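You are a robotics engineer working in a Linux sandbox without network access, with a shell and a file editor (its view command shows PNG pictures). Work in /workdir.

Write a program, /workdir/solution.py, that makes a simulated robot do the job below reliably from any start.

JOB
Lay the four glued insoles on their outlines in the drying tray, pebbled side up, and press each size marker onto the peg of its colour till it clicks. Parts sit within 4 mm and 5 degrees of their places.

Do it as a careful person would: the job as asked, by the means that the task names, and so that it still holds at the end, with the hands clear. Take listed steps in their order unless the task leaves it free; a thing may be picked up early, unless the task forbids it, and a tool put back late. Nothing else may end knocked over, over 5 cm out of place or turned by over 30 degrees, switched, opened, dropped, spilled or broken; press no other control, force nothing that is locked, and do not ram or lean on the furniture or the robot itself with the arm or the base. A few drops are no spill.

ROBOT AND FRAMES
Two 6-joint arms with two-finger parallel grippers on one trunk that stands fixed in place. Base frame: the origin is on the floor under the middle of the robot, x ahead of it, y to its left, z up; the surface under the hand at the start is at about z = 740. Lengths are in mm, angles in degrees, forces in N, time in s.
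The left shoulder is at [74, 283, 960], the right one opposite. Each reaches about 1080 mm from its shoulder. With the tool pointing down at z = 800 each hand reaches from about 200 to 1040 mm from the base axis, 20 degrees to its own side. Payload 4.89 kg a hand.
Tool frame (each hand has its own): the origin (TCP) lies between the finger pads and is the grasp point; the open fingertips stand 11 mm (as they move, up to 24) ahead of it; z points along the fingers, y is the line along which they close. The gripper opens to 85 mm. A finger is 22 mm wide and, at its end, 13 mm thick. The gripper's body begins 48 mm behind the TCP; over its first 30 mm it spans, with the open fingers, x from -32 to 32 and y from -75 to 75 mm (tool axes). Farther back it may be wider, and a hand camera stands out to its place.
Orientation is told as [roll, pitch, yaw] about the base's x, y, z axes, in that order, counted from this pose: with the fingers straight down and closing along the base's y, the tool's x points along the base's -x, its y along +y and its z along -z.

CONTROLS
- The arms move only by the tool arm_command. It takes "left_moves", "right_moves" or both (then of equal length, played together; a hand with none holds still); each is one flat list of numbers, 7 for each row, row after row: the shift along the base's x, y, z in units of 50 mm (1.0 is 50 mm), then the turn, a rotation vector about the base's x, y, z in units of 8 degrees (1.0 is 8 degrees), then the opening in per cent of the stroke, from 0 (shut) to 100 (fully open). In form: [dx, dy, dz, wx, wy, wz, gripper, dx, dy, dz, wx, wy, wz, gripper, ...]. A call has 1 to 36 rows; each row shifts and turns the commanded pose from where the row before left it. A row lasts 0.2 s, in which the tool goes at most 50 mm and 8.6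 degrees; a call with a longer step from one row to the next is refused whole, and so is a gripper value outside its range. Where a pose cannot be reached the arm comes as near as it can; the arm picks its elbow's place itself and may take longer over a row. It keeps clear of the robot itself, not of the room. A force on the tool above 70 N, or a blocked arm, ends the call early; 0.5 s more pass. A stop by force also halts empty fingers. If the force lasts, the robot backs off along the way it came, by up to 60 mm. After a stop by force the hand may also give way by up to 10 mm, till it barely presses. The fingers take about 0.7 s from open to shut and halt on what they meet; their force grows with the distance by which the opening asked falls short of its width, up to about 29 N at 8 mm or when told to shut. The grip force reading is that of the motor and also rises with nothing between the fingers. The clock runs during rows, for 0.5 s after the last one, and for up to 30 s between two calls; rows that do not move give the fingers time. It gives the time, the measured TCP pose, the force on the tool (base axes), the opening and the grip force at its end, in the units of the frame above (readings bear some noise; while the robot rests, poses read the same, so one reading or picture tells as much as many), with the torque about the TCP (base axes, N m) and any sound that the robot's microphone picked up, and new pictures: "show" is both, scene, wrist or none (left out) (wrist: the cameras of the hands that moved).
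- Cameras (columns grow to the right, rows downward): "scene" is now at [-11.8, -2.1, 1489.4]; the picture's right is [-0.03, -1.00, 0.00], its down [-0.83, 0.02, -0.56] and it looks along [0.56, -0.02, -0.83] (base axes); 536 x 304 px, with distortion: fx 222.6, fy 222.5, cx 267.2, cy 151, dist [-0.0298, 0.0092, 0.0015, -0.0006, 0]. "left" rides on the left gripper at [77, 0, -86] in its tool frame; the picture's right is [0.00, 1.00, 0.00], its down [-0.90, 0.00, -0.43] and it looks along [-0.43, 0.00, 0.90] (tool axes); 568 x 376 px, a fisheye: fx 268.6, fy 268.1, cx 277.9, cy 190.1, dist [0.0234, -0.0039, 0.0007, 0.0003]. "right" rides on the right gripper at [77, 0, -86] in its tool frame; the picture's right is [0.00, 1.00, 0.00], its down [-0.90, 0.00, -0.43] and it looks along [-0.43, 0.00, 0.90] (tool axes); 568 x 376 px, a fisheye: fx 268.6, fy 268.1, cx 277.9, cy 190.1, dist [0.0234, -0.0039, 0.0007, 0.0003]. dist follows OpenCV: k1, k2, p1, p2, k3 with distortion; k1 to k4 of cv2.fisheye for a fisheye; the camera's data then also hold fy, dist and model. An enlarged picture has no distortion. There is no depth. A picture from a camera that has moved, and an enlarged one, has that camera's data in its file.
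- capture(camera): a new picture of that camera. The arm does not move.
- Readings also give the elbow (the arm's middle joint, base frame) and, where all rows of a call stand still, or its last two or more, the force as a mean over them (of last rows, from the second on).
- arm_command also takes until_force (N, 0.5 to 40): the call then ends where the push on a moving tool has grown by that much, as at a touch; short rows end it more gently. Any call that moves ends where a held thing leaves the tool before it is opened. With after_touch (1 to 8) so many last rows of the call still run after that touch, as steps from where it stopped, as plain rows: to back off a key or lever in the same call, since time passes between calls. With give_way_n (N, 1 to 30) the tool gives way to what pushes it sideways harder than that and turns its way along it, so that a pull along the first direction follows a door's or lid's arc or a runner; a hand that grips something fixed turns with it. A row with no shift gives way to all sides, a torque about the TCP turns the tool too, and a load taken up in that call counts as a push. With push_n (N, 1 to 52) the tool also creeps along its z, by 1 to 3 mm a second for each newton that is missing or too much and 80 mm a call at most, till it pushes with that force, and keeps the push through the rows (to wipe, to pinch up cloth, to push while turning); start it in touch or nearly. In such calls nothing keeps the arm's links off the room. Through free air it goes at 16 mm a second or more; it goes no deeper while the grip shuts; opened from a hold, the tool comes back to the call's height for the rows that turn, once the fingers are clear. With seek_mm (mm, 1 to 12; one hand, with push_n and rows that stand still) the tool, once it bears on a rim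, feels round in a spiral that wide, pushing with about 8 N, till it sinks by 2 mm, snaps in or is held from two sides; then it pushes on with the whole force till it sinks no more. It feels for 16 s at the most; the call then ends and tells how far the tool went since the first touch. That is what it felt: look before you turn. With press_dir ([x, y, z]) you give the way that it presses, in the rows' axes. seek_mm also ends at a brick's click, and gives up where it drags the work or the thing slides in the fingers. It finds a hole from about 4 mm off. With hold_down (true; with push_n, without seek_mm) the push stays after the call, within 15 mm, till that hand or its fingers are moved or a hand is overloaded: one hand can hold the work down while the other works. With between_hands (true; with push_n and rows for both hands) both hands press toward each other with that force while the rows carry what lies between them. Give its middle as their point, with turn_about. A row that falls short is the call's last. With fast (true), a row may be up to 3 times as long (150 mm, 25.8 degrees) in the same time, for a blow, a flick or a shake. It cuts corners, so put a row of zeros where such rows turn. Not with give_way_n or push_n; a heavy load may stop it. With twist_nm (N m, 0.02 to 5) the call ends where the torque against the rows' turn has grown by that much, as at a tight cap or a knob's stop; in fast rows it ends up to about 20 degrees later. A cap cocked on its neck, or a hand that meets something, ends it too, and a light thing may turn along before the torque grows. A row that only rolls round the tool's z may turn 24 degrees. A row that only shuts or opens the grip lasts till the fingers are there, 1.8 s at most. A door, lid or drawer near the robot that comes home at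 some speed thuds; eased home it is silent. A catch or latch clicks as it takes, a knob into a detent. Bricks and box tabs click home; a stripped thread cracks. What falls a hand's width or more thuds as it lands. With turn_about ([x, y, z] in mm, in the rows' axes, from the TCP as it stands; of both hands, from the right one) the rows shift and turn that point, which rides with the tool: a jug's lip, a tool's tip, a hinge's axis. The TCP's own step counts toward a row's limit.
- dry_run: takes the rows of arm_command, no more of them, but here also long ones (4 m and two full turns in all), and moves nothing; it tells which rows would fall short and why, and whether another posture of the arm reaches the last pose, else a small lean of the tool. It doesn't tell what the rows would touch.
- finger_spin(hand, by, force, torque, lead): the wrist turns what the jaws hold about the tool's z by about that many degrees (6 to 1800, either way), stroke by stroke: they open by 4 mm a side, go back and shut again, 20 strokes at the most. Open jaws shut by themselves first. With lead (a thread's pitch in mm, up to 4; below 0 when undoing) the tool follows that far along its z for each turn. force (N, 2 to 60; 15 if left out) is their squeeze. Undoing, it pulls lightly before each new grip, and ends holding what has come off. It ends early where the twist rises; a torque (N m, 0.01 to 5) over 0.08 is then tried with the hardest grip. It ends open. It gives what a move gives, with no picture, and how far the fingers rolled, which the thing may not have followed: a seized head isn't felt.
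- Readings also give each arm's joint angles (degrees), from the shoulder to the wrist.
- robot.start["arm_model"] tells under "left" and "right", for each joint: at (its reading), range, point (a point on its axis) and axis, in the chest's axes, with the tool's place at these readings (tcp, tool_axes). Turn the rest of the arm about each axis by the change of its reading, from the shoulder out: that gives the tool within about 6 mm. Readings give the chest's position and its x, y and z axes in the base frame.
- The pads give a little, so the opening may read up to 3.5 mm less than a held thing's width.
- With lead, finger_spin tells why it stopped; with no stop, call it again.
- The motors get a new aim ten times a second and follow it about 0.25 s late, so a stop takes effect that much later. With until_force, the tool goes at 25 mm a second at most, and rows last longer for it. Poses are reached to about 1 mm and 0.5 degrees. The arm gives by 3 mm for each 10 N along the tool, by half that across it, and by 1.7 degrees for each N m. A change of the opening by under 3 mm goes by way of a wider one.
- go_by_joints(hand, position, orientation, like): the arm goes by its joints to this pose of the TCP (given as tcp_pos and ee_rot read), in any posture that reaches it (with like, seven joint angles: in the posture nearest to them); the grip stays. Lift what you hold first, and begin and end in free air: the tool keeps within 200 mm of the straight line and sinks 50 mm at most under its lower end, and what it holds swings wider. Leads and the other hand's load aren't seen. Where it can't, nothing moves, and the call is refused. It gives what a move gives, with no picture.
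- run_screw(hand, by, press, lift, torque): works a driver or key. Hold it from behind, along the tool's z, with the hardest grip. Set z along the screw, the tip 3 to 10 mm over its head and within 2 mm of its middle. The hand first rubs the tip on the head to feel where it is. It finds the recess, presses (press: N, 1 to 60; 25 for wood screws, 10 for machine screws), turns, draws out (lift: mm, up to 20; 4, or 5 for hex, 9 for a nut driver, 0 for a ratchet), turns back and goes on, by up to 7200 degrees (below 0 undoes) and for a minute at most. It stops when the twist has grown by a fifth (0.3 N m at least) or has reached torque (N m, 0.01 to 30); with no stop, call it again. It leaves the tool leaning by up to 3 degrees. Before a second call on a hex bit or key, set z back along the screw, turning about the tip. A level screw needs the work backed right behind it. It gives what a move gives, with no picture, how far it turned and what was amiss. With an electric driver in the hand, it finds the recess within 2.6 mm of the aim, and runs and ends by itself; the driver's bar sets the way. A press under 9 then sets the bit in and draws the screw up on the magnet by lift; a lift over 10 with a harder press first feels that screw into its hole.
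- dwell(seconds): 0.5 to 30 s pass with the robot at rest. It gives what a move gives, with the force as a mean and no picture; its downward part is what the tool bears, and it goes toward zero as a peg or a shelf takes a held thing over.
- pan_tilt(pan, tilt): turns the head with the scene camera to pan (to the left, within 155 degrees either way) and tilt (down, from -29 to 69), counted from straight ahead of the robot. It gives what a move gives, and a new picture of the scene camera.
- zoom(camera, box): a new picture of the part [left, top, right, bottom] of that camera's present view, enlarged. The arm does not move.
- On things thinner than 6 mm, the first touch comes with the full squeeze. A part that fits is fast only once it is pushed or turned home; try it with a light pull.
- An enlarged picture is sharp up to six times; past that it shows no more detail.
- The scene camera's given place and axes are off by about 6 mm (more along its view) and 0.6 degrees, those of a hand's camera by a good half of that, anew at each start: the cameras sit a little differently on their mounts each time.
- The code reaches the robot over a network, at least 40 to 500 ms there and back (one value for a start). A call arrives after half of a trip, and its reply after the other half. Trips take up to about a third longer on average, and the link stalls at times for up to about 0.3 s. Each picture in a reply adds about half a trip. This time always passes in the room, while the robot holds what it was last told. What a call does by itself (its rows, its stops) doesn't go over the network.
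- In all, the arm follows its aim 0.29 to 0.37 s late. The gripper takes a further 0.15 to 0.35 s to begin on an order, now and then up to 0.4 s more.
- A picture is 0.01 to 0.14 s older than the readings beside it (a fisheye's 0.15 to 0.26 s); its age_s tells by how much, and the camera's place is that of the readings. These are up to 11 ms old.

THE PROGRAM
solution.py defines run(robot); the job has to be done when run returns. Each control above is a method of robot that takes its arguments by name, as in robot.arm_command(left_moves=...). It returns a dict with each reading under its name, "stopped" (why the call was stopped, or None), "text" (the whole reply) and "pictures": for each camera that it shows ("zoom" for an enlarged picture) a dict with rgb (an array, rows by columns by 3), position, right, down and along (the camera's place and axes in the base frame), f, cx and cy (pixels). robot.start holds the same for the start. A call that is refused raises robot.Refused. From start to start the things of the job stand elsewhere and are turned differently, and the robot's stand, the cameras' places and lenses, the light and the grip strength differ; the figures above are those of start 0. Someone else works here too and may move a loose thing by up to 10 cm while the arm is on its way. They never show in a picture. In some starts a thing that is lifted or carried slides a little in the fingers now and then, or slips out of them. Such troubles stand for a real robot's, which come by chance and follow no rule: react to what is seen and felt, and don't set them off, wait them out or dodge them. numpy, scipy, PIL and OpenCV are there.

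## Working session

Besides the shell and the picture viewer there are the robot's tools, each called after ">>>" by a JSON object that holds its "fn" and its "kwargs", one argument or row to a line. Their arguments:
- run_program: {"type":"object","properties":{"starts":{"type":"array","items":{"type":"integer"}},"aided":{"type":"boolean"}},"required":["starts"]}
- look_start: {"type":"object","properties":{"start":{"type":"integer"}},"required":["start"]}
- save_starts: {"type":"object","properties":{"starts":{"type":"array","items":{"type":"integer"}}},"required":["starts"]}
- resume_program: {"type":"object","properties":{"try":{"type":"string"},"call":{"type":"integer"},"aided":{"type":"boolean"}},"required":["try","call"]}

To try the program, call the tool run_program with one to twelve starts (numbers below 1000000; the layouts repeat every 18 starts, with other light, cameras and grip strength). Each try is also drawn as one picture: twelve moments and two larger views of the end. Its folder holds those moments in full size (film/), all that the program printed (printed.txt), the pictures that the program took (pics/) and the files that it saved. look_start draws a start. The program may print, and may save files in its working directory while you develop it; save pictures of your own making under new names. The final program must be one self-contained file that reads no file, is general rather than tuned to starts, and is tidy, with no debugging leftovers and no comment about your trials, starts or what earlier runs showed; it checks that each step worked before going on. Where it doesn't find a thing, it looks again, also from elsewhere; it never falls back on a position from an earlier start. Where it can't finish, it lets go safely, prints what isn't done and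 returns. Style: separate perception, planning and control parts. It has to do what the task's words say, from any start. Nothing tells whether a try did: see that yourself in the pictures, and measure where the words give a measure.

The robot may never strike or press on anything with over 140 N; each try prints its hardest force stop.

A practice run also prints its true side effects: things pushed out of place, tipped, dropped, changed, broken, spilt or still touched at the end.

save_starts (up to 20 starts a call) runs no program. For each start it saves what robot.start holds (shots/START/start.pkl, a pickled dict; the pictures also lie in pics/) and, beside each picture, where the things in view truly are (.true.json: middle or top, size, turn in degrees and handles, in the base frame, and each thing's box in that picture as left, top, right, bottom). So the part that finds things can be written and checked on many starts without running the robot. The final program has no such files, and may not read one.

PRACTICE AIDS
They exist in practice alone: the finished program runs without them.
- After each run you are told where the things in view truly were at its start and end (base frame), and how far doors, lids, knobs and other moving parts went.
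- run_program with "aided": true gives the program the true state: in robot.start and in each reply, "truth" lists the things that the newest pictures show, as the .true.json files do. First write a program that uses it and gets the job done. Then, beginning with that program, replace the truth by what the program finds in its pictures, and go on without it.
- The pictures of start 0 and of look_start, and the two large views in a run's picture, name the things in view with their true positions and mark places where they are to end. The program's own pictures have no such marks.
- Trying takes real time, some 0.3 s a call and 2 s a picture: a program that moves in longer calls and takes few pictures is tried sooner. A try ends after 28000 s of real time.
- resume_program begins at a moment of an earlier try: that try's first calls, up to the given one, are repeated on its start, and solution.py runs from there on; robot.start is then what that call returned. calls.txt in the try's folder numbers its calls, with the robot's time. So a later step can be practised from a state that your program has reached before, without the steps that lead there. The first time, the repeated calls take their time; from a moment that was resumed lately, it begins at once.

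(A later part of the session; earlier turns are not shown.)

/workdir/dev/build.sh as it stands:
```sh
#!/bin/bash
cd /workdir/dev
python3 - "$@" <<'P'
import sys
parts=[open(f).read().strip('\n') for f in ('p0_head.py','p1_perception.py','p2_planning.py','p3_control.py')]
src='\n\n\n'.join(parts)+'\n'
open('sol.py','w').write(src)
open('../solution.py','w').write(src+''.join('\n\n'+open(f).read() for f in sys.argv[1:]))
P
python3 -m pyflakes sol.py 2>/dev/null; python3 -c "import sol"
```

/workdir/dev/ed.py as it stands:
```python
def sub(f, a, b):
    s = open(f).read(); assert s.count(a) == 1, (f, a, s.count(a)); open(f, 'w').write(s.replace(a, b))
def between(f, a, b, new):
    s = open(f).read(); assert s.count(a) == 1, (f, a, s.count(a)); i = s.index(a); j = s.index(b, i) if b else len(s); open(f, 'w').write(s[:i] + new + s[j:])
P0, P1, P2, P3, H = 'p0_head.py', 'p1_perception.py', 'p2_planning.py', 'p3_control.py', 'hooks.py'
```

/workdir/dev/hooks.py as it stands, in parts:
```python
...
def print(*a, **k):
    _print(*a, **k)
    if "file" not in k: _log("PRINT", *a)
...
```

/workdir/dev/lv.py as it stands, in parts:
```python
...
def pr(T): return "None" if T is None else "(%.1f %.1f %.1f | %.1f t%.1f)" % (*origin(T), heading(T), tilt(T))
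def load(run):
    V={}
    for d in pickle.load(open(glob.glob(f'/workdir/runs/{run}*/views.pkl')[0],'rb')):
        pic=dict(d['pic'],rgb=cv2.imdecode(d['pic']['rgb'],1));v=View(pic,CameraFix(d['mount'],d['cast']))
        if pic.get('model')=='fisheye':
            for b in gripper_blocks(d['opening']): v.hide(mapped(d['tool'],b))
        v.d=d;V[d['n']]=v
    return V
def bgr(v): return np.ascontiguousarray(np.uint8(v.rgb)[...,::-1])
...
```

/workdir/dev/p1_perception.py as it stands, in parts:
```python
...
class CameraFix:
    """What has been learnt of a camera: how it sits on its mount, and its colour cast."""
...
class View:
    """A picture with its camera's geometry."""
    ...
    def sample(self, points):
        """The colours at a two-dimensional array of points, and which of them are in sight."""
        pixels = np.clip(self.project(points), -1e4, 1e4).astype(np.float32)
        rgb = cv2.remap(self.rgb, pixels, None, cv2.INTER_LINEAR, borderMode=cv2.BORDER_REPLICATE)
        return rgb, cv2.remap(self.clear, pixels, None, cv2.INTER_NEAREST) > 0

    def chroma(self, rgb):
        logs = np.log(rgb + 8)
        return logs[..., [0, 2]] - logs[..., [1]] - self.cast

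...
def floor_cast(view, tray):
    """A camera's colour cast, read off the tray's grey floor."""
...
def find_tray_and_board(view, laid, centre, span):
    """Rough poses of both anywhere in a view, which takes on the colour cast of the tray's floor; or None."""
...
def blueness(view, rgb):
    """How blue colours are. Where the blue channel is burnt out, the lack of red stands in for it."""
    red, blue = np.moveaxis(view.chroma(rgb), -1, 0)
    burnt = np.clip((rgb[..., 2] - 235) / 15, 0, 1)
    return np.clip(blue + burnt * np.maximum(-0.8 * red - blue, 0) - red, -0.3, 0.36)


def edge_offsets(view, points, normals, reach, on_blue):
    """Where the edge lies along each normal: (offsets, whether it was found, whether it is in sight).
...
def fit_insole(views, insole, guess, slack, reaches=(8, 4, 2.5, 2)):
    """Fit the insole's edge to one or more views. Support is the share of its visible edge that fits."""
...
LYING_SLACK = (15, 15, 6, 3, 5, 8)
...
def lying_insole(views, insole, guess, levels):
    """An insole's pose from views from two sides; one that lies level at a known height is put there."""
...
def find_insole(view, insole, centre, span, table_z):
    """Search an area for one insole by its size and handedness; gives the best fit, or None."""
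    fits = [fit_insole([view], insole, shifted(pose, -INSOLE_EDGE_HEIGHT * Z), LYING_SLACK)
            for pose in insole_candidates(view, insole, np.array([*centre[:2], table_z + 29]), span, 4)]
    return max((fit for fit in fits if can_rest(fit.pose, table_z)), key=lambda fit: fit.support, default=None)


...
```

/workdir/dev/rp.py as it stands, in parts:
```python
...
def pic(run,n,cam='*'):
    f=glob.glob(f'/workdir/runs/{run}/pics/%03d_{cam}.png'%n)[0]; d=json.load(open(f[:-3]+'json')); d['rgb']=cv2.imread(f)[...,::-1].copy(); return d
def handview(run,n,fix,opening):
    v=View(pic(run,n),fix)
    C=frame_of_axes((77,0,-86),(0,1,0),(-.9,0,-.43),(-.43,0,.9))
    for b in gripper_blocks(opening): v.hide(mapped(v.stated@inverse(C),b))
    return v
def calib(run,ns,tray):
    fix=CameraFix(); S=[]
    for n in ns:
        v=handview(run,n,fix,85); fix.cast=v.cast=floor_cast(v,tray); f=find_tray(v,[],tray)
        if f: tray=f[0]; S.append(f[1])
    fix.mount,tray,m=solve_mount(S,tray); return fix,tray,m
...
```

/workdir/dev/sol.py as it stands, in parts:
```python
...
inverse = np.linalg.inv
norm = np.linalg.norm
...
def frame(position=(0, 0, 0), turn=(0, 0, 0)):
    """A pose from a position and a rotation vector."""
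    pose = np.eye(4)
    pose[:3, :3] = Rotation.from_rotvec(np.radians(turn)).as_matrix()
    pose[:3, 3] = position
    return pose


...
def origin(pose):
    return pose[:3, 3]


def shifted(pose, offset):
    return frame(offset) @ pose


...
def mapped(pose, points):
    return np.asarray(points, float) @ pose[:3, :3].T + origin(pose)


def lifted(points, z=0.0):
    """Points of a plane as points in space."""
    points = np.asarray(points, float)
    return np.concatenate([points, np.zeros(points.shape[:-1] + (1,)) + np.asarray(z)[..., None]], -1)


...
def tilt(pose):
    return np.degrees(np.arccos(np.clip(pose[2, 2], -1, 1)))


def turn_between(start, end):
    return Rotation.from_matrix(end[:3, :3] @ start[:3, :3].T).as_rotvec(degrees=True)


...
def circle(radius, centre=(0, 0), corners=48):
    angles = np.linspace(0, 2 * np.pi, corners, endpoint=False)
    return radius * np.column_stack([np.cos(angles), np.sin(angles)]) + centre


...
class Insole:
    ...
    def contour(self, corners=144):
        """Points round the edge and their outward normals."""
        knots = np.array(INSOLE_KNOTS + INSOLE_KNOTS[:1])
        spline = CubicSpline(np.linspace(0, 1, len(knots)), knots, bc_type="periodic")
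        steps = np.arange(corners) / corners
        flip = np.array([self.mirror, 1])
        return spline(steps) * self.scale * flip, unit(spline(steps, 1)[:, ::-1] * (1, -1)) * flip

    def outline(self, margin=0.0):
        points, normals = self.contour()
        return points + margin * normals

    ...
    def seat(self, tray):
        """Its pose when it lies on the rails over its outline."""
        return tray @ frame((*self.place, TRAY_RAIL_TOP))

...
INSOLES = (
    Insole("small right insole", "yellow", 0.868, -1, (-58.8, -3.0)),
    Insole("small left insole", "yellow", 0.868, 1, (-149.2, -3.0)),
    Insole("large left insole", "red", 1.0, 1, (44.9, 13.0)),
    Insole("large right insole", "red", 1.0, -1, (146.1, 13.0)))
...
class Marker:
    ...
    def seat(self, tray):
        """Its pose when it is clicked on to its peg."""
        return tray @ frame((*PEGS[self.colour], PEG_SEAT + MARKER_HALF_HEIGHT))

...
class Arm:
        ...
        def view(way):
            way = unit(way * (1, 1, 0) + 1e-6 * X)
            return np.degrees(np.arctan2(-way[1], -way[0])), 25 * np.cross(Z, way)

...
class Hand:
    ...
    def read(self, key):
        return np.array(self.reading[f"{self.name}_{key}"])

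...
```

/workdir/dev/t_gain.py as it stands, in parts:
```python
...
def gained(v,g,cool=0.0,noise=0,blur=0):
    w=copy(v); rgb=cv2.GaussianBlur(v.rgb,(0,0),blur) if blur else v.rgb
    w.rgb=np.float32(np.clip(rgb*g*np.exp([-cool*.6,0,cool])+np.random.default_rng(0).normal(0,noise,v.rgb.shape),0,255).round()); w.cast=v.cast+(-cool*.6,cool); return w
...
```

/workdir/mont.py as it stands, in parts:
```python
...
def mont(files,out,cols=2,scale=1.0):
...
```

View /workdir/pics/a.png

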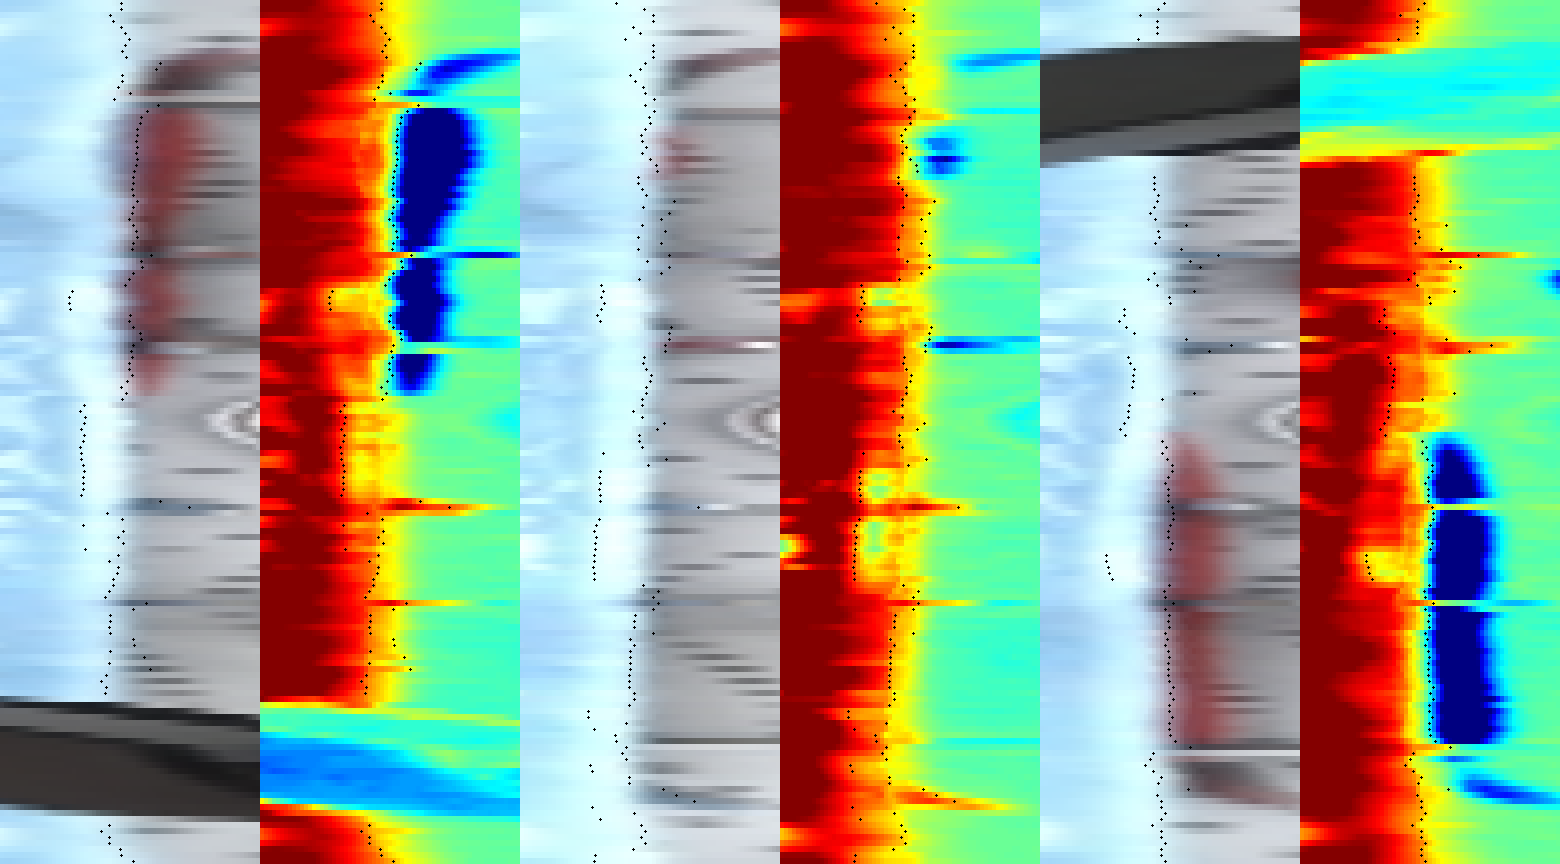

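```bash
cd /workdir/dev; cat > t_gain2.py <<'E'
from rp import *
from t_gain import *
def A(view,rgb):
    red,blue=np.moveaxis(view.chroma(rgb),-1,0); g,b=np.moveaxis(np.clip((rgb[...,1:]-238)/14,0,1),-1,0)
    return np.clip(blue-red+b*(.07+.13*g),-.3,.36)
def B(view,rgb):
    red,blue=np.moveaxis(view.chroma(rgb),-1,0); g,b=np.moveaxis(np.clip((rgb[...,1:]-238)/14,0,1),-1,0)
    return np.clip(np.maximum(blue+b*np.maximum(-.8*red-blue,0)-red,np.where(b*g>0,.3*b*g,-1)),-.3,.36)
def C(view,rgb):
    red,blue=np.moveaxis(view.chroma(rgb),-1,0); b=np.clip((rgb[...,2]-240)/12,0,1)
    return np.clip(blue-red+b*np.maximum(.3-blue+red,0),-.3,.36)
def D(view,rgb):
    red,blue=np.moveaxis(view.chroma(rgb),-1,0); b=np.clip((rgb[...,1:].mean(-1)-228)/24,0,1)
    return np.clip(blue-red+b*np.maximum(.3-blue+red,0),-.3,.36)
F=[dict(A=A,B=B),dict(C=C,D=D)][int(sys.argv[1])]
run='027_start176'; fix,tray,m=calib(run,(12,16,21,25,29),frame((531,-457,746),93*Z)); T=frame((530,-459,746),93*Z)
for name,f in F.items():
    sol.blueness=f; o=[]
    for ns,k in (((256,259),2),((256,262),2),((334,337),3),((94,97),0)):
        vs=[handview(run,n,fix,66 if n>200 else 59) for n in ns]; i=INSOLES[k]; fit=lying_insole(vs,i,i.seat(T),[753])
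        o.append(([round(float(fit_insole([v],i,i.seat(T),LYING_SLACK).support),2) for v in vs],pr(fit.pose),round(float(fit.support),2)))
    for n in (341,342):
        v=View(pic(run,n),CameraFix()); v.cast=floor_cast(v,T); o.append(round(float(find_insole(v,INSOLES[3],origin(T),(250,310),740).support),2))
    print(name,o,flush=True)
cases=[]
for run in ('023_start130','023_start133','024_start148','025_start14','025_start16','023_start135'):
    V=load(run); log=open(glob.glob(f'/workdir/runs/{run}/log.txt')[0]).read()
    for m in re.finditer(r'fit \[(\d+), (\d+)\].*\n.* lying (\w+ \w+) insole \((\S+) (\S+) (\S+) \| (\S+) t0.0\) (\S+)',log):
        i=next(x for x in INSOLES if x.name.startswith(m[3])); P=frame([float(x) for x in m.group(4,5,6)],float(m[7])*Z)
        vs=[V[int(m[1])],V[int(m[2])]]
        if norm(origin(P)[:2]-(origin(vs[0].d['tool'])+origin(vs[1].d['tool']))[:2]/2)<45: cases.append((vs,i,P))
cases=cases[::2]
for G,cool in ((200,.08),(220,.08),(240,.08),(255,.08),(220,-.08),(240,-.08),(240,0)):
    for name,f in F.items():
        sol.blueness=f; R=[]
        for vs,i,P in cases:
            g=G/np.median([np.median(v.sample(mapped(P,lifted(i.outline(-12),7))[None])[0][...,1]) for v in vs])
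            ws=[gained(v,g,cool,1.0) for v in vs]; s=[fit_insole([w],i,shifted(P,(2,2,0)),LYING_SLACK).support for w in ws]
            fit=lying_insole(ws,i,shifted(P,(2,2,0)),[P[2,3]]); R.append((min(s),fit.support,norm(origin(fit.pose-P)),tilt(fit.pose)))
        R=np.array(R); print(G,cool,name,'single',np.percentile(R[:,0],[0,10,50]),'pair',np.percentile(R[:,1],[0,10,50]),'err',np.percentile(R[:,2],[50,90,100]),'tilt',R[:,3].max().round(1),flush=True)
E
export OMP_NUM_THREADS=1; python3 t_gain2.py 0 > d0.txt 2>&1 & python3 t_gain2.py 1 > d1.txt 2>&1; wait; cat d0.txt d1.txt | sort
```

```text
200 0.08 A single [0.91 0.93 0.98] pair [0.91 0.92 0.96] err [0.15 0.34 0.49] tilt 0.0
200 0.08 B single [0.95 0.96 0.99] pair [0.86 0.9  0.95] err [0.09 0.34 0.45] tilt 0.0
200 0.08 C single [0.94 0.96 0.98] pair [0.89 0.92 0.95] err [0.12 0.23 0.37] tilt 0.0
200 0.08 D single [0.96 0.97 0.99] pair [0.88 0.9  0.95] err [0.06 0.17 0.25] tilt 0.0
220 -0.08 A single [0.9  0.93 0.97] pair [0.86 0.9  0.95] err [0.19 0.42 0.67] tilt 0.0
220 -0.08 B single [0.97 0.97 0.99] pair [0.86 0.91 0.95] err [0.05 0.08 0.11] tilt 0.0
220 -0.08 C single [0.96 0.97 0.99] pair [0.87 0.91 0.95] err [0.05 0.16 0.17] tilt 0.0
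220 -0.08 D single [0.95 0.97 0.99] pair [0.88 0.91 0.95] err [0.09 0.16 0.26] tilt 0.0
220 0.08 A single [0.88 0.93 0.97] pair [0.78 0.91 0.96] err [0.17 0.33 0.36] tilt 0.0
220 0.08 B single [0.92 0.95 0.97] pair [0.89 0.91 0.96] err [0.16 0.26 0.5 ] tilt 0.0
220 0.08 C single [0.94 0.95 0.98] pair [0.9  0.92 0.96] err [0.12 0.21 0.39] tilt 0.0
220 0.08 D single [0.95 0.97 0.98] pair [0.86 0.91 0.96] err [0.09 0.2  0.35] tilt 0.0
240 -0.08 A single [0.93 0.93 0.97] pair [0.87 0.9  0.97] err [0.21 0.38 0.65] tilt 0.0
240 -0.08 B single [0.96 0.97 0.99] pair [0.88 0.9  0.94] err [0.07 0.17 0.25] tilt 0.0
240 -0.08 C single [0.93 0.97 0.99] pair [0.88 0.9  0.95] err [0.09 0.17 0.28] tilt 0.0
240 -0.08 D single [0.95 0.96 0.99] pair [0.9  0.91 0.96] err [0.08 0.18 0.29] tilt 0.0
240 0 A single [0.91 0.93 0.98] pair [0.89 0.92 0.96] err [0.14 0.4  0.49] tilt 0.0
240 0 B single [0.92 0.95 0.98] pair [0.86 0.91 0.95] err [0.14 0.26 0.47] tilt 0.0
240 0 C single [0.93 0.95 0.98] pair [0.9  0.92 0.95] err [0.12 0.22 0.36] tilt 0.0
240 0 D single [0.95 0.96 0.99] pair [0.87 0.9  0.95] err [0.11 0.24 0.41] tilt 0.0
240 0.08 A single [0.8  0.85 0.95] pair [0.67 0.84 0.93] err [0.1  0.42 1.78] tilt 0.0
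240 0.08 B single [0.92 0.94 0.98] pair [0.88 0.9  0.95] err [0.14 0.26 0.51] tilt 0.0
240 0.08 C single [0.94 0.95 0.98] pair [0.86 0.89 0.95] err [0.1  0.3  0.49] tilt 0.0
240 0.08 D single [0.95 0.96 0.98] pair [0.84 0.88 0.95] err [0.14 0.28 0.44] tilt 0.0
255 0.08 A single [0.57 0.72 0.93] pair [0.55 0.61 0.84] err [0.17 0.36 2.93] tilt 0.0
255 0.08 B single [0.86 0.91 0.97] pair [0.82 0.84 0.94] err [0.18 0.28 0.51] tilt 0.0
255 0.08 C single [0.88 0.91 0.98] pair [0.78 0.82 0.95] err [0.15 0.25 0.36] tilt 0.0
255 0.08 D single [0.83 0.9  0.98] pair [0.71 0.78 0.94] err [0.16 0.26 0.34] tilt 0.0
A [([0.93, 0.97], '(514.0 -415.6 753.0 | 92.9 t0.0)', 0.85), ([0.93, 0.95], '(514.3 -415.5 751.3 | 93.1 t5.3)', 0.9), ([0.85, 0.96], '(509.1 -315.2 753.0 | 92.9 t0.0)', 0.75), ([0.98, 0.88], '(536.8 -515.2 753.5 | 92.3 t5.0)', 0.83), 0.52, 0.78]
B [([0.96, 0.97], '(513.8 -415.7 753.0 | 92.9 t0.0)', 0.8), ([0.96, 0.94], '(514.0 -415.4 751.5 | 93.0 t5.4)', 0.88), ([0.9, 0.96], '(508.9 -315.0 753.0 | 92.9 t0.0)', 0.8), ([0.93, 0.9], '(536.3 -515.1 753.4 | 92.9 t4.2)', 0.84), 0.49, 0.72]
C [([0.9, 0.95], '(513.9 -415.7 753.0 | 93.0 t0.0)', 0.84), ([0.9, 0.96], '(514.1 -415.5 751.5 | 93.1 t4.2)', 0.9), ([0.85, 0.97], '(509.1 -315.1 753.0 | 92.9 t0.0)', 0.81), ([0.95, 0.83], '(536.4 -515.7 753.0 | 92.8 t0.0)', 0.84), 0.52, 0.74]
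D [([0.92, 0.95], '(513.9 -415.7 753.0 | 93.0 t0.0)', 0.91), ([0.92, 0.94], '(514.0 -415.6 753.0 | 93.1 t0.0)', 0.89), ([0.87, 0.97], '(509.0 -315.1 753.0 | 93.0 t0.0)', 0.83), ([0.96, 0.89], '(536.4 -515.6 753.0 | 92.9 t0.0)', 0.83), 0.55, 0.76]
```

```bash
cd /workdir/dev; python3 - <<'E'
from ed import *
between(P1,'def blueness(view, rgb):','def edge_offsets','''def blueness(view, rgb):
    """How blue colours are. An insole is the lightest thing round it, so what is burnt out counts as blue."""
    chroma = view.chroma(rgb)
    blue = chroma[..., 1] - chroma[..., 0]
    burnt = np.clip((rgb[..., 1:].mean(-1) - 228) / 24, 0, 1)
    return np.clip(blue + burnt * np.maximum(0.3 - blue, 0), -0.3, 0.36)


''')
E
./build.sh; cat > t_burn2.py <<'E'
from rp import *
run='027_start176'; fix,tray,m=calib(run,(12,16,21,25,29),frame((531,-457,746),93*Z)); T=frame((530,-459,746),93*Z)
print(origin(fix.mount),turn_between(frame(),fix.mount))
for ns,k in (((256,259),2),((256,262),2),((334,337),3),((94,97),0),((198,201),1),((123,126),0)):
    vs=[handview(run,n,fix,66 if n>220 else 59) for n in ns]; i=INSOLES[k]; fit=fit_insole(vs,i,i.seat(T),LYING_SLACK); print(ns,pr(fit.pose),fit.support)
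for n in (345,348,351,354,357,361,364):
    v=handview(run,n,fix,66); print(n,[(pr(f.pose),round(float(f.support),2)) for f in [find_insole(v,INSOLES[3],origin(T),(250,310),740)] if f])
ims=[]
for n,k,c in ((5,2,(515,35,750)),(342,3,origin(T)),(342,2,origin(T))):
    v=View(pic(run,n),CameraFix()); v.cast=floor_cast(View(pic(run,4),CameraFix()),T); i=INSOLES[k]; f=find_insole(v,i,np.array(c),(250,310),740); P=f.pose; print(n,pr(P),f.support,v.cast)
    c,o=i.contour(); nr=lifted(o)@P[:3,:3].T
    side=((mapped(inverse(P),origin(v.pose))[:2]-c)*o).sum(1)>0; pts=mapped(P,lifted(c,np.where(side,0,7.2)))
    off,found,seen=edge_offsets(v,pts,nr,2,False); offs=np.arange(-8,8.1,.25)
    rgb,_=v.sample(pts[:,None]+nr[:,None]*offs[:,None]); b=blueness(v,rgb)
    A=cv2.resize(np.uint8(rgb[...,::-1]),None,fx=3,fy=4,interpolation=0); B=cv2.resize(cv2.applyColorMap(np.uint8((b+.3)/.66*255),cv2.COLORMAP_JET),None,fx=3,fy=4,interpolation=0)
    for j in range(144):
        if found[j]:
            for I in (A,B): cv2.circle(I,(int((off[j]+8)*12+2),j*4+2),1,(0,0,0),-1)
    ims+=[A,B]
cv2.imwrite('/workdir/pics/a.png',np.hstack(ims))
E
python3 t_burn2.py
```

```text
[  3.29   4.39 -10.09] [-0.08 -0.01  0.5 ]
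(256, 259) (514.0 -415.7 752.5 | 93.0 t1.9) 0.925
(256, 262) (514.0 -415.5 752.2 | 93.1 t3.7) 0.9166666666666666
(334, 337) (509.0 -315.1 752.4 | 93.1 t1.8) 0.8770491803278688
(94, 97) (536.4 -515.3 753.8 | 92.7 t3.7) 0.8888888888888888
(198, 201) (541.0 -607.8 753.1 | 93.0 t2.8) 0.9
(123, 126) (536.3 -515.5 753.5 | 92.9 t2.1) 0.8220338983050848
345 [('(508.0 -316.8 754.8 | 93.3 t2.4)', 0.99)]
348 [('(509.9 -316.4 750.8 | 92.5 t0.6)', 0.88)]
351 [('(509.3 -317.9 750.4 | 93.5 t0.9)', 0.73)]
354 [('(510.1 -315.3 751.4 | 92.4 t1.2)', 0.81)]
357 [('(509.1 -315.3 752.0 | 93.3 t2.8)', 0.92)]
361 [('(509.0 -314.9 751.6 | 93.9 t1.3)', 0.83)]
364 [('(508.3 -315.4 750.3 | 93.2 t8.3)', 0.92)]
5 (513.7 199.1 770.7 | -85.2 t5.6) 0.4027777777777778 [ 0.01 -0.03]
342 (495.6 -302.3 761.8 | 93.3 t1.7) 0.7708333333333334 [ 0.01 -0.03]
342 (499.1 -399.7 763.8 | 93.1 t1.6) 0.7638888888888888 [ 0.01 -0.03]
```

View /workdir/pics/a.png

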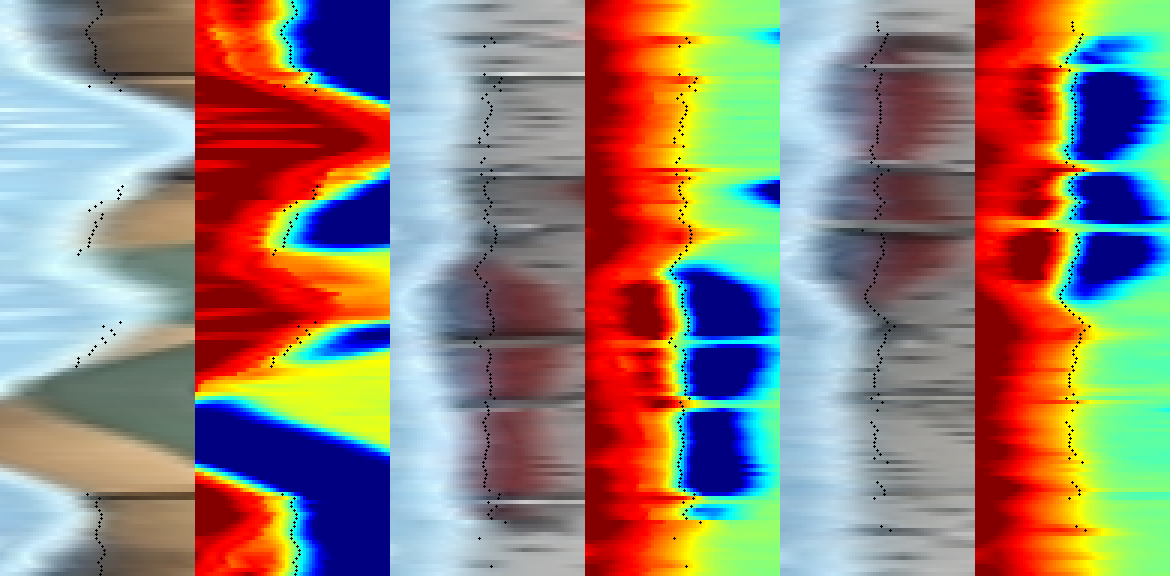

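```bash
cd /workdir/dev; cat > t_burn3.py <<'E'
from rp import *
run='027_start176'; ims=[]
for n0 in (4,55,99):
    w=View(pic(run,n0),CameraFix()); f=find_tray_and_board(w,[],np.array([520,0,740.]),(280,600)); print([pr(x) for x in f],w.cast)
    v=View(pic(run,n0+1),CameraFix()); v.cast=w.cast; im=bgr(v)
    for i in INSOLES:
        fit=find_insole(v,i,origin(f[1]),(250,310),740); print(i.name,fit and (pr(fit.pose),round(fit.support,2)))
    ims+=[cv2.resize(bgr(w),im.shape[1::-1]),im]
mont(ims[:2],'/workdir/pics/a.png',2)
E
python3 t_burn3.py
```

```text
['(526.0 -445.5 746.0 | 94.0 t0.0)', '(505.0 45.0 748.0 | 90.0 t0.0)'] [ 0.01 -0.02]
small right insole ('(539.5 -111.9 741.5 | -90.7 t2.3)', np.float64(0.83))
small left insole ('(517.3 93.4 760.8 | -92.1 t2.4)', np.float64(0.89))
large left insole ('(519.8 201.5 763.0 | -87.5 t27.5)', np.float64(0.44))
large right insole ('(526.4 200.8 753.6 | -89.4 t5.4)', np.float64(0.85))
['(526.0 -445.5 746.0 | 94.0 t0.0)', '(505.0 45.0 748.0 | 90.0 t0.0)'] [ 0.01 -0.02]
small right insole ('(499.6 -6.8 776.7 | -87.8 t11.2)', np.float64(0.38))
small left insole ('(524.8 95.3 750.4 | -92.6 t4.5)', np.float64(0.88))
large left insole ('(519.4 201.3 763.5 | -87.4 t27.2)', np.float64(0.41))
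large right insole ('(524.6 200.2 755.7 | -89.0 t3.6)', np.float64(0.81))
['(527.5 -445.5 746.0 | 94.0 t0.0)', '(505.0 45.0 748.0 | 90.0 t0.0)'] [ 0.01 -0.02]
small right insole None
small left insole ('(522.7 94.8 753.4 | -92.5 t3.7)', np.float64(0.85))
large left insole ('(520.3 201.6 762.3 | -87.5 t28.1)', np.float64(0.44))
large right insole ('(527.8 201.4 751.6 | -89.3 t5.9)', np.float64(0.84))
```

View /workdir/pics/a.png

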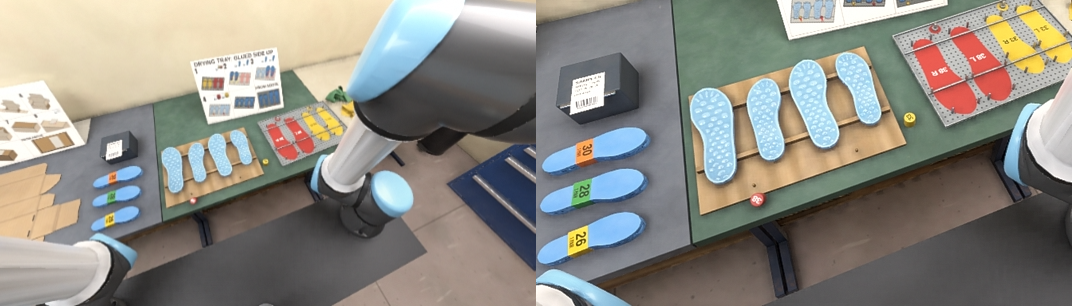

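```bash
cd /workdir; ls; ls dev; wc -l solution.py; cat dev/build.sh
```

```text
dev
mont.py
pics
runs
shots
solution.py
start0
t1.py
K.npy
a1.py
a2.py
a3.py
a4.py
a5.py
a6.py
a7.py
bak1
bak2
bak3
bak4
bak5
base.py
build.sh
cal0.pkl
cam.py
clean_v1.py
clean_v2.py
d0.txt
d1.txt
dots.pkl
drop.py
drop_edge.py
drop_ins.py
dropins.py
drops.pkl
drops_i.pkl
dropsim.py
e1.py
e2.py
e3.py
e_ins.py
e_ins2.py
e_ins3.py
e_now.py
e_tidy.py
ed.py
exp.py
fix0.pkl
hooks.py
leaf.py
lv.py
mosaic.png
outl.pkl
p0_head.py
p1_perception.py
p2_planning.py
p3_control.py
resume.py
rp.py
short.py
sol.py
t1.py
t_a.py
t_b.py
t_burn.py
t_burn2.py
t_burn3.py
t_c.py
t_d.py
t_drop.py
t_dropi.py
t_e.py
t_f.py
t_gain.py
t_gain2.py
t_head.py
t_insp.py
t_letter.py
t_light.py
t_mark.py
t_mask.py
t_num.py
t_perc.py
t_plan.py
t_red.py
t_red2.py
t_sil.py
t_skew.py
t_stack.py
t_tray.py
t_v.py
1967 solution.py
#!/bin/bash
cd /workdir/dev
python3 - "$@" <<'P'
import sys
parts=[open(f).read().strip('\n') for f in ('p0_head.py','p1_perception.py','p2_planning.py','p3_control.py')]
src='\n\n\n'.join(parts)+'\n'
open('sol.py','w').write(src)
open('../solution.py','w').write(src+''.join('\n\n'+open(f).read() for f in sys.argv[1:]))
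P
python3 -m pyflakes sol.py 2>/dev/null; python3 -c "import sol"
```

```bash
cd /workdir; sed -n 1,420p solution.py
```

```text
"""Lay four glued insoles on their outlines in the drying tray, then click the size markers onto their pegs.

The order is the leaflet's: small insoles, large insoles, markers. Lengths are in mm, angles in degrees,
and poses are 4x4 frames in the robot's base axes.
"""
import heapq
from collections import Counter
from copy import copy
from dataclasses import dataclass, field, replace
from functools import lru_cache
from itertools import chain, count, islice, product

import cv2
import numpy as np
from scipy import ndimage
from scipy.interpolate import CubicSpline
from scipy.optimize import least_squares
from scipy.spatial.transform import Rotation


class Setback(Exception):
    """A step did not work; the hand has to get clear, and the step may be tried again."""


# ======================================================================================================
# Geometry
# ======================================================================================================

X, Y, Z = np.eye(3)
inverse = np.linalg.inv
norm = np.linalg.norm


def unit(vector):
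    return vector / norm(vector, axis=-1, keepdims=True)


def wrapped(degrees):
    return (degrees + 180) % 360 - 180


def frame(position=(0, 0, 0), turn=(0, 0, 0)):
    """A pose from a position and a rotation vector."""
    pose = np.eye(4)
    pose[:3, :3] = Rotation.from_rotvec(np.radians(turn)).as_matrix()
    pose[:3, 3] = position
    return pose


def frame_of_axes(position, x, y, z):
    pose = frame(position)
    pose[:3, :3] = Rotation.from_matrix(np.column_stack([x, y, z])).as_matrix()
    return pose


def origin(pose):
    return pose[:3, 3]


def shifted(pose, offset):
    return frame(offset) @ pose


def at_height(pose, z):
    return shifted(pose, (z - pose[2, 3]) * Z)


def mapped(pose, points):
    return np.asarray(points, float) @ pose[:3, :3].T + origin(pose)


def lifted(points, z=0.0):
    """Points of a plane as points in space."""
    points = np.asarray(points, float)
    return np.concatenate([points, np.zeros(points.shape[:-1] + (1,)) + np.asarray(z)[..., None]], -1)


def heading(pose):
    return np.degrees(np.arctan2(pose[1, 0], pose[0, 0]))


def tilt(pose):
    return np.degrees(np.arccos(np.clip(pose[2, 2], -1, 1)))


def turn_between(start, end):
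    return Rotation.from_matrix(end[:3, :3] @ start[:3, :3].T).as_rotvec(degrees=True)


def blended(start, end, share):
    """The pose a share of the way from one pose to another."""
    turned = frame(turn=share * turn_between(start, end)) @ start
    return shifted(turned, origin(start) + share * (origin(end) - origin(start)) - origin(turned))


def is_near(first, second, distance, angle):
    return norm(origin(first) - origin(second)) <= distance and norm(turn_between(first, second)) <= angle


def rectangle(half_x, half_y, centre=(0, 0)):
    return np.array([[-1, -1], [1, -1], [1, 1], [-1, 1]]) * (half_x, half_y) + np.asarray(centre, float)


def circle(radius, centre=(0, 0), corners=48):
    angles = np.linspace(0, 2 * np.pi, corners, endpoint=False)
    return radius * np.column_stack([np.cos(angles), np.sin(angles)]) + centre


def grid(*axes):
    return np.stack(np.meshgrid(*axes, indexing="ij"), -1)


def box_surface(low, high, step):
    """Points on the faces of a box."""
    points = grid(*[np.linspace(a, b, int(np.ceil(abs(b - a) / step)) + 1) for a, b in zip(low, high)])
    return points[(np.isclose(points, low) | np.isclose(points, high)).any(-1)]


def fill(canvas, cells, value):
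    """Paint a polygon given in the canvas's own (row, column) indices."""
    cv2.fillPoly(canvas, [np.round(cells[:, ::-1] * 16).astype(np.int32)], value, shift=4)


# ======================================================================================================
# Shapes of the parts and of the hand
# ======================================================================================================

NOMINAL_TABLE_Z = 740.0

# Insole frame: the middle of its underside, y toward the toe. The knots outline the large left one.
INSOLE_KNOTS = [
    (2.6, -120.1), (12.2, -116.7), (20.1, -109.6), (24.9, -100.4), (27.7, -90.1), (27.9, -71.4),
    (26.2, -50.7), (24.0, -30.0), (24.7, -9.4), (28.7, 11.1), (36.0, 30.6), (40.8, 50.6),
    (41.1, 71.2), (38.5, 89.7), (34.6, 99.6), (29.7, 108.8), (21.8, 115.8), (12.5, 119.9),
    (2.4, 119.6), (-7.0, 115.8), (-15.7, 110.0), (-22.9, 102.1), (-28.9, 93.2), (-35.2, 79.9),
    (-40.4, 60.0), (-41.4, 39.4), (-40.0, 18.9), (-37.0, -1.6), (-34.5, -22.4), (-32.6, -43.2),
    (-31.5, -64.0), (-30.2, -84.8), (-28.0, -96.8), (-23.7, -106.5), (-16.9, -114.6), (-7.7, -119.4)]
INSOLE_PINS = [(-27.6, 103.6), (37.6, 103.6), (-45.9, 38.5), (42.9, 38.5), (-27.1, -110.0), (24.9, -110.0)]
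INSOLE_EDGE_HEIGHT = 7.2
INSOLE_HEIGHT = 9.0

# Tray frame: the middle of its floor, x from the yellow pair to the red pair, y toward the toes.
TRAY_HALF = (205.0, 145.0)
TRAY_FLOOR = 6.0
TRAY_RIM_TOP = 11.0
TRAY_RAIL_TOP = 7.0
TRAY_RAILS = (-78.0, 52.0)
TRAY_PIN_TOP = 21.0
TRAY_DOT_PITCH = 12.0
PEGS = {"yellow": (-104.1, -125.0), "red": (95.5, -125.0)}
PEG_DISC_RADIUS = 15.0
PEG_SEAT = 6.0
PEG_TOP = 20.0
MARKER_LANE = -119.0

# Board frame: the middle of its upper face, y toward the toes of the insoles on it.
BOARD_HALF = (205.0, 145.0)
BOARD_THICKNESS = 8.0
BOARD_RAILS = (-75.0, 55.0)
BOARD_DOWELS = ((-103.0, -125.0), (103.0, -125.0))
BOARD_RAIL_TOP = 12.0

# Marker frame: its middle, z toward the numbered end.
MARKER_RADIUS = 12.0
MARKER_HALF_HEIGHT = 11.0
MARKER_RIMS = np.vstack([lifted(circle(radius), z) for radius, z in ((12, -11), (12, 9.8), (10.9, 11))])
MARKER_SKIN = np.vstack([lifted(circle(12), z) for z in np.linspace(-11, 9.8, 12)]
                        + [lifted(circle(radius), z) for radius in np.linspace(1, 10.9, 6) for z in (-11, 11)])


@dataclass(frozen=True)
class Insole:
    name: str
    colour: str
    scale: float
    mirror: int
    place: tuple

    @lru_cache
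    def contour(self, corners=144):
        """Points round the edge and their outward normals."""
        knots = np.array(INSOLE_KNOTS + INSOLE_KNOTS[:1])
        spline = CubicSpline(np.linspace(0, 1, len(knots)), knots, bc_type="periodic")
        steps = np.arange(corners) / corners
        flip = np.array([self.mirror, 1])
        return spline(steps) * self.scale * flip, unit(spline(steps, 1)[:, ::-1] * (1, -1)) * flip

    def outline(self, margin=0.0):
        points, normals = self.contour()
        return points + margin * normals

    def pins(self):
        return np.array(INSOLE_PINS) * self.scale * (self.mirror, 1) + self.place

    def seat(self, tray):
        """Its pose when it lies on the rails over its outline."""
        return tray @ frame((*self.place, TRAY_RAIL_TOP))

    def body(self):
        return np.vstack([lifted(self.outline(), z) for z in (0, INSOLE_HEIGHT)])


INSOLES = (
    Insole("small right insole", "yellow", 0.868, -1, (-58.8, -3.0)),
    Insole("small left insole", "yellow", 0.868, 1, (-149.2, -3.0)),
    Insole("large left insole", "red", 1.0, 1, (44.9, 13.0)),
    Insole("large right insole", "red", 1.0, -1, (146.1, 13.0)))


@dataclass(frozen=True)
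class Marker:
    name: str
    colour: str

    def seat(self, tray):
        """Its pose when it is clicked on to its peg."""
        return tray @ frame((*PEGS[self.colour], PEG_SEAT + MARKER_HALF_HEIGHT))

    def body(self):
        return MARKER_RIMS


MARKERS = (Marker("yellow marker", "yellow"), Marker("red marker", "red"))


STROKE = 85.0
FINGER_HALF_WIDTH = 11.0
FINGER_THICKNESS = 13.0
FINGERS_DOWN = frame(turn=180 * Y)
HAND_BODY = np.vstack([
    box_surface((-20, -75, -48), (20, 75, -14), 10),
    box_surface((-40, -75, -150), (40, 75, -48), 15),
    box_surface((50, -35, -120), (105, 35, -68), 15),
    box_surface((-65, -65, -300), (65, 65, -150), 25)])


def tip_reach(opening):
    """How far the fingertips stand ahead of the TCP."""
    return float(np.interp(opening, (0, 24, 40, 52, 62, 72, 85), (23.9, 24.0, 22.5, 20.6, 18.5, 15.5, 10.9)))


def finger_points(opening, step=3.0):
    tip = tip_reach(opening)
    points = box_surface((-FINGER_HALF_WIDTH, opening / 2, tip - 38),
                         (FINGER_HALF_WIDTH, opening / 2 + FINGER_THICKNESS, tip), step)
    return [points, points * (1, -1, 1)]


def gripper_blocks(opening):
    """Convex pieces that cover what a hand camera sees of its own gripper."""
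    knuckle = box_surface((-13, opening / 2 - 2, -50), (13, opening / 2 + 30, tip_reach(opening) - 39), 10)
    link = box_surface((-16, 34, -70), (16, 72, -36), 10)
    palm = box_surface((-30, -45, -75), (30, 45, -63), 10)
    return finger_points(opening, 8) + [part * (1, side, 1) for part in (knuckle, link) for side in (1, -1)] + [palm]


# ======================================================================================================
# Perception
# ======================================================================================================

# Surface colours as log(red / green) and log(blue / green), counted from the grey of the tray's floor.
COLOURS = {"grey": (0.0, 0.0), "blue": (-0.20, 0.13), "green": (-0.16, -0.11), "wood": (0.18, -0.25),
           "yellow": (0.18, -0.80), "red": (0.62, -0.08)}
LABEL = {name: index for index, name in enumerate(COLOURS)}
UNSEEN = len(COLOURS)
NEUTRAL_CAST, COOL_CAST, WARM_CAST = np.array([(0.03, -0.08), (-0.05, 0.03), (0.11, -0.19)])


@dataclass
class CameraFix:
    """What has been learnt of a camera: how it sits on its mount, and its colour cast."""
    mount: np.ndarray = field(default_factory=frame)
    cast: np.ndarray = field(default_factory=NEUTRAL_CAST.copy)
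    calibrated: bool = False


class View:
    """A picture with its camera's geometry."""

    def __init__(self, picture, fix):
        self.picture = picture
        self.rgb = np.asarray(picture["rgb"], np.float32)
        self.cast = fix.cast
        self.stated = frame_of_axes(picture["position"], picture["right"], picture["down"], picture["along"])
        self.pose = self.stated @ fix.mount
        self.clear = np.ones(self.rgb.shape[:2], np.uint8)
        if picture.get("model") == "fisheye":
            rows, columns = np.indices(self.clear.shape)
            self.clear[np.hypot(columns - picture["cx"], rows - picture["cy"]) > 1.1 * picture["f"]] = 0

    def project(self, points, camera=None):
        """The pixels (column, row) at which points appear."""
        camera = self.pose if camera is None else camera
        local = (np.asarray(points, float) - origin(camera)) @ camera[:3, :3]
        picture, model = self.picture, self.picture.get("model")
        if model == "fisheye":
            k = picture["dist"]
            off_axis = np.hypot(local[..., 0], local[..., 1]) + 1e-9
            angle = np.arctan2(off_axis, local[..., 2])
            spread = angle * np.polyval([k[3], k[2], k[1], k[0], 1], angle ** 2) / off_axis
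            x, y = local[..., 0] * spread, local[..., 1] * spread
        else:
            depth = np.maximum(local[..., 2], 1.0)
            x, y = local[..., 0] / depth, local[..., 1] / depth
            if model == "radial":
                k1, k2, p1, p2, k3 = picture["dist"]
                r2 = x * x + y * y
                spread = np.polyval([k3, k2, k1, 1], r2)
                x, y = (x * spread + 2 * p1 * x * y + p2 * (r2 + 2 * x * x),
                        y * spread + p1 * (r2 + 2 * y * y) + 2 * p2 * x * y)
        return np.stack([picture["f"] * x + picture["cx"], picture.get("fy", picture["f"]) * y + picture["cy"]], -1)

    def pixel_size(self, point):
        return norm(point - origin(self.pose), axis=-1) / self.picture["f"]

    def cells(self, points):
        return np.clip(self.project(points), -5000, 5000).astype(np.float32)[:, ::-1]

    def hide(self, points):
        """Leave out of all later searches whatever a convex body covers."""
        fill(self.clear, cv2.convexHull(self.cells(points).copy())[:, 0], 0)

    def sample(self, points):
        """The colours at a two-dimensional array of points, and which of them are in sight."""
        pixels = np.clip(self.project(points), -1e4, 1e4).astype(np.float32)
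        rgb = cv2.remap(self.rgb, pixels, None, cv2.INTER_LINEAR, borderMode=cv2.BORDER_REPLICATE)
        return rgb, cv2.remap(self.clear, pixels, None, cv2.INTER_NEAREST) > 0

    def chroma(self, rgb):
        logs = np.log(rgb + 8)
        return logs[..., [0, 2]] - logs[..., [1]] - self.cast

    def classify(self, rgb, seen=True):
        chroma = self.chroma(rgb)
        labels = np.argmin([np.square(chroma - colour).sum(-1) for colour in COLOURS.values()], axis=0)
        return np.where(seen & (rgb.max(-1) > 30), labels, UNSEEN)

    def labels(self, points):
        return self.classify(*self.sample(points))

    def box_round(self, points):
        """The part of this view, as [left, top, right, bottom], that holds the points."""
        pixels = self.project(points).reshape(-1, 2)
        size = np.array(self.clear.shape[::-1])
        low = np.clip(pixels.min(0), 0, size - 40)
        return [int(value) for value in (*low, *np.clip(pixels.max(0), low + 40, size))]


def lightness(rgb):
    return np.log(rgb.mean(-1) + 8)


def refined(guess, misfit, slack, noise):
    """The pose near a guess with the least misfit; slack tells how far each of its six values may stray."""
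    def pose_of(values):
        return guess @ frame(values[:3] * slack[:3], values[3:] * slack[3:])

    def residuals(values):
        errors = misfit(pose_of(values)) / noise
        return np.concatenate([np.sign(errors) * np.sqrt(4 * np.log1p(errors ** 2 / 4)), values])

    slack = np.asarray(slack, float)
    return pose_of(least_squares(residuals, np.full(6, 1e-3), method="lm", x_scale=1.0, max_nfev=200, ftol=1e-5).x)


# ---- Flat colour patterns ----------------------------------------------------------------------------

@dataclass
class Region:
    """Polygons at a height over a pattern's plane, and the colours expected in them."""
    polygons: list
    colours: list
    height: float = 0.0

    def votes(self, labels):
        """For or against, cell by cell. Blue counts for nothing where it is not expected: an insole may lie there."""
        return np.float32([1 if name in self.colours else -(name != "blue") for name in COLOURS] + [0])[labels]


def region_masks(pattern, yaw, cell, half):
    """The cells of a pattern's regions; later ones lie on top."""
    canvas = np.full((2 * half + 1,) * 2, -1, np.int16)
    for index, region in enumerate(pattern):
        for polygon in region.polygons:
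            fill(canvas, mapped(frame(turn=yaw * Z), lifted(polygon))[:, :2] / cell + half, index)
    return [np.float32(canvas == index) for index in range(len(pattern))]


def framed_sheet(half_size, colour, border):
    others = [name for name in COLOURS if name not in (colour, "blue")]
    return [Region([rectangle(*np.add(half_size, border))], others), Region([rectangle(*half_size)], [colour])]


def tray_pattern(laid):
    pattern = framed_sheet(TRAY_HALF, "grey", 16)
    for colour, peg in PEGS.items():
        outlines = [insole.outline(1) + insole.place for insole in INSOLES if insole.colour == colour]
        pattern.append(Region([circle(PEG_DISC_RADIUS, peg)] + outlines, [colour]))
    if laid:
        tops = [insole.outline(1) + insole.place for insole in laid]
        pattern.append(Region(tops, ["blue"], TRAY_RAIL_TOP + INSOLE_EDGE_HEIGHT / 2))
    return pattern


BOARD_PATTERN = framed_sheet(BOARD_HALF, "wood", 20)


@dataclass
class Match:
    pose: np.ndarray
    agreement: float
    in_sight: float


def level_grid(centre, span, border, cell):
    """The cells within span (x, y) to either side of a centre, and their points with a border of more cells."""
    steps = np.ceil(np.broadcast_to(span, 2) / cell).astype(int)
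    return steps, lifted(grid(*[np.arange(-n - border, n + border + 1) * cell for n in steps])) + centre
```

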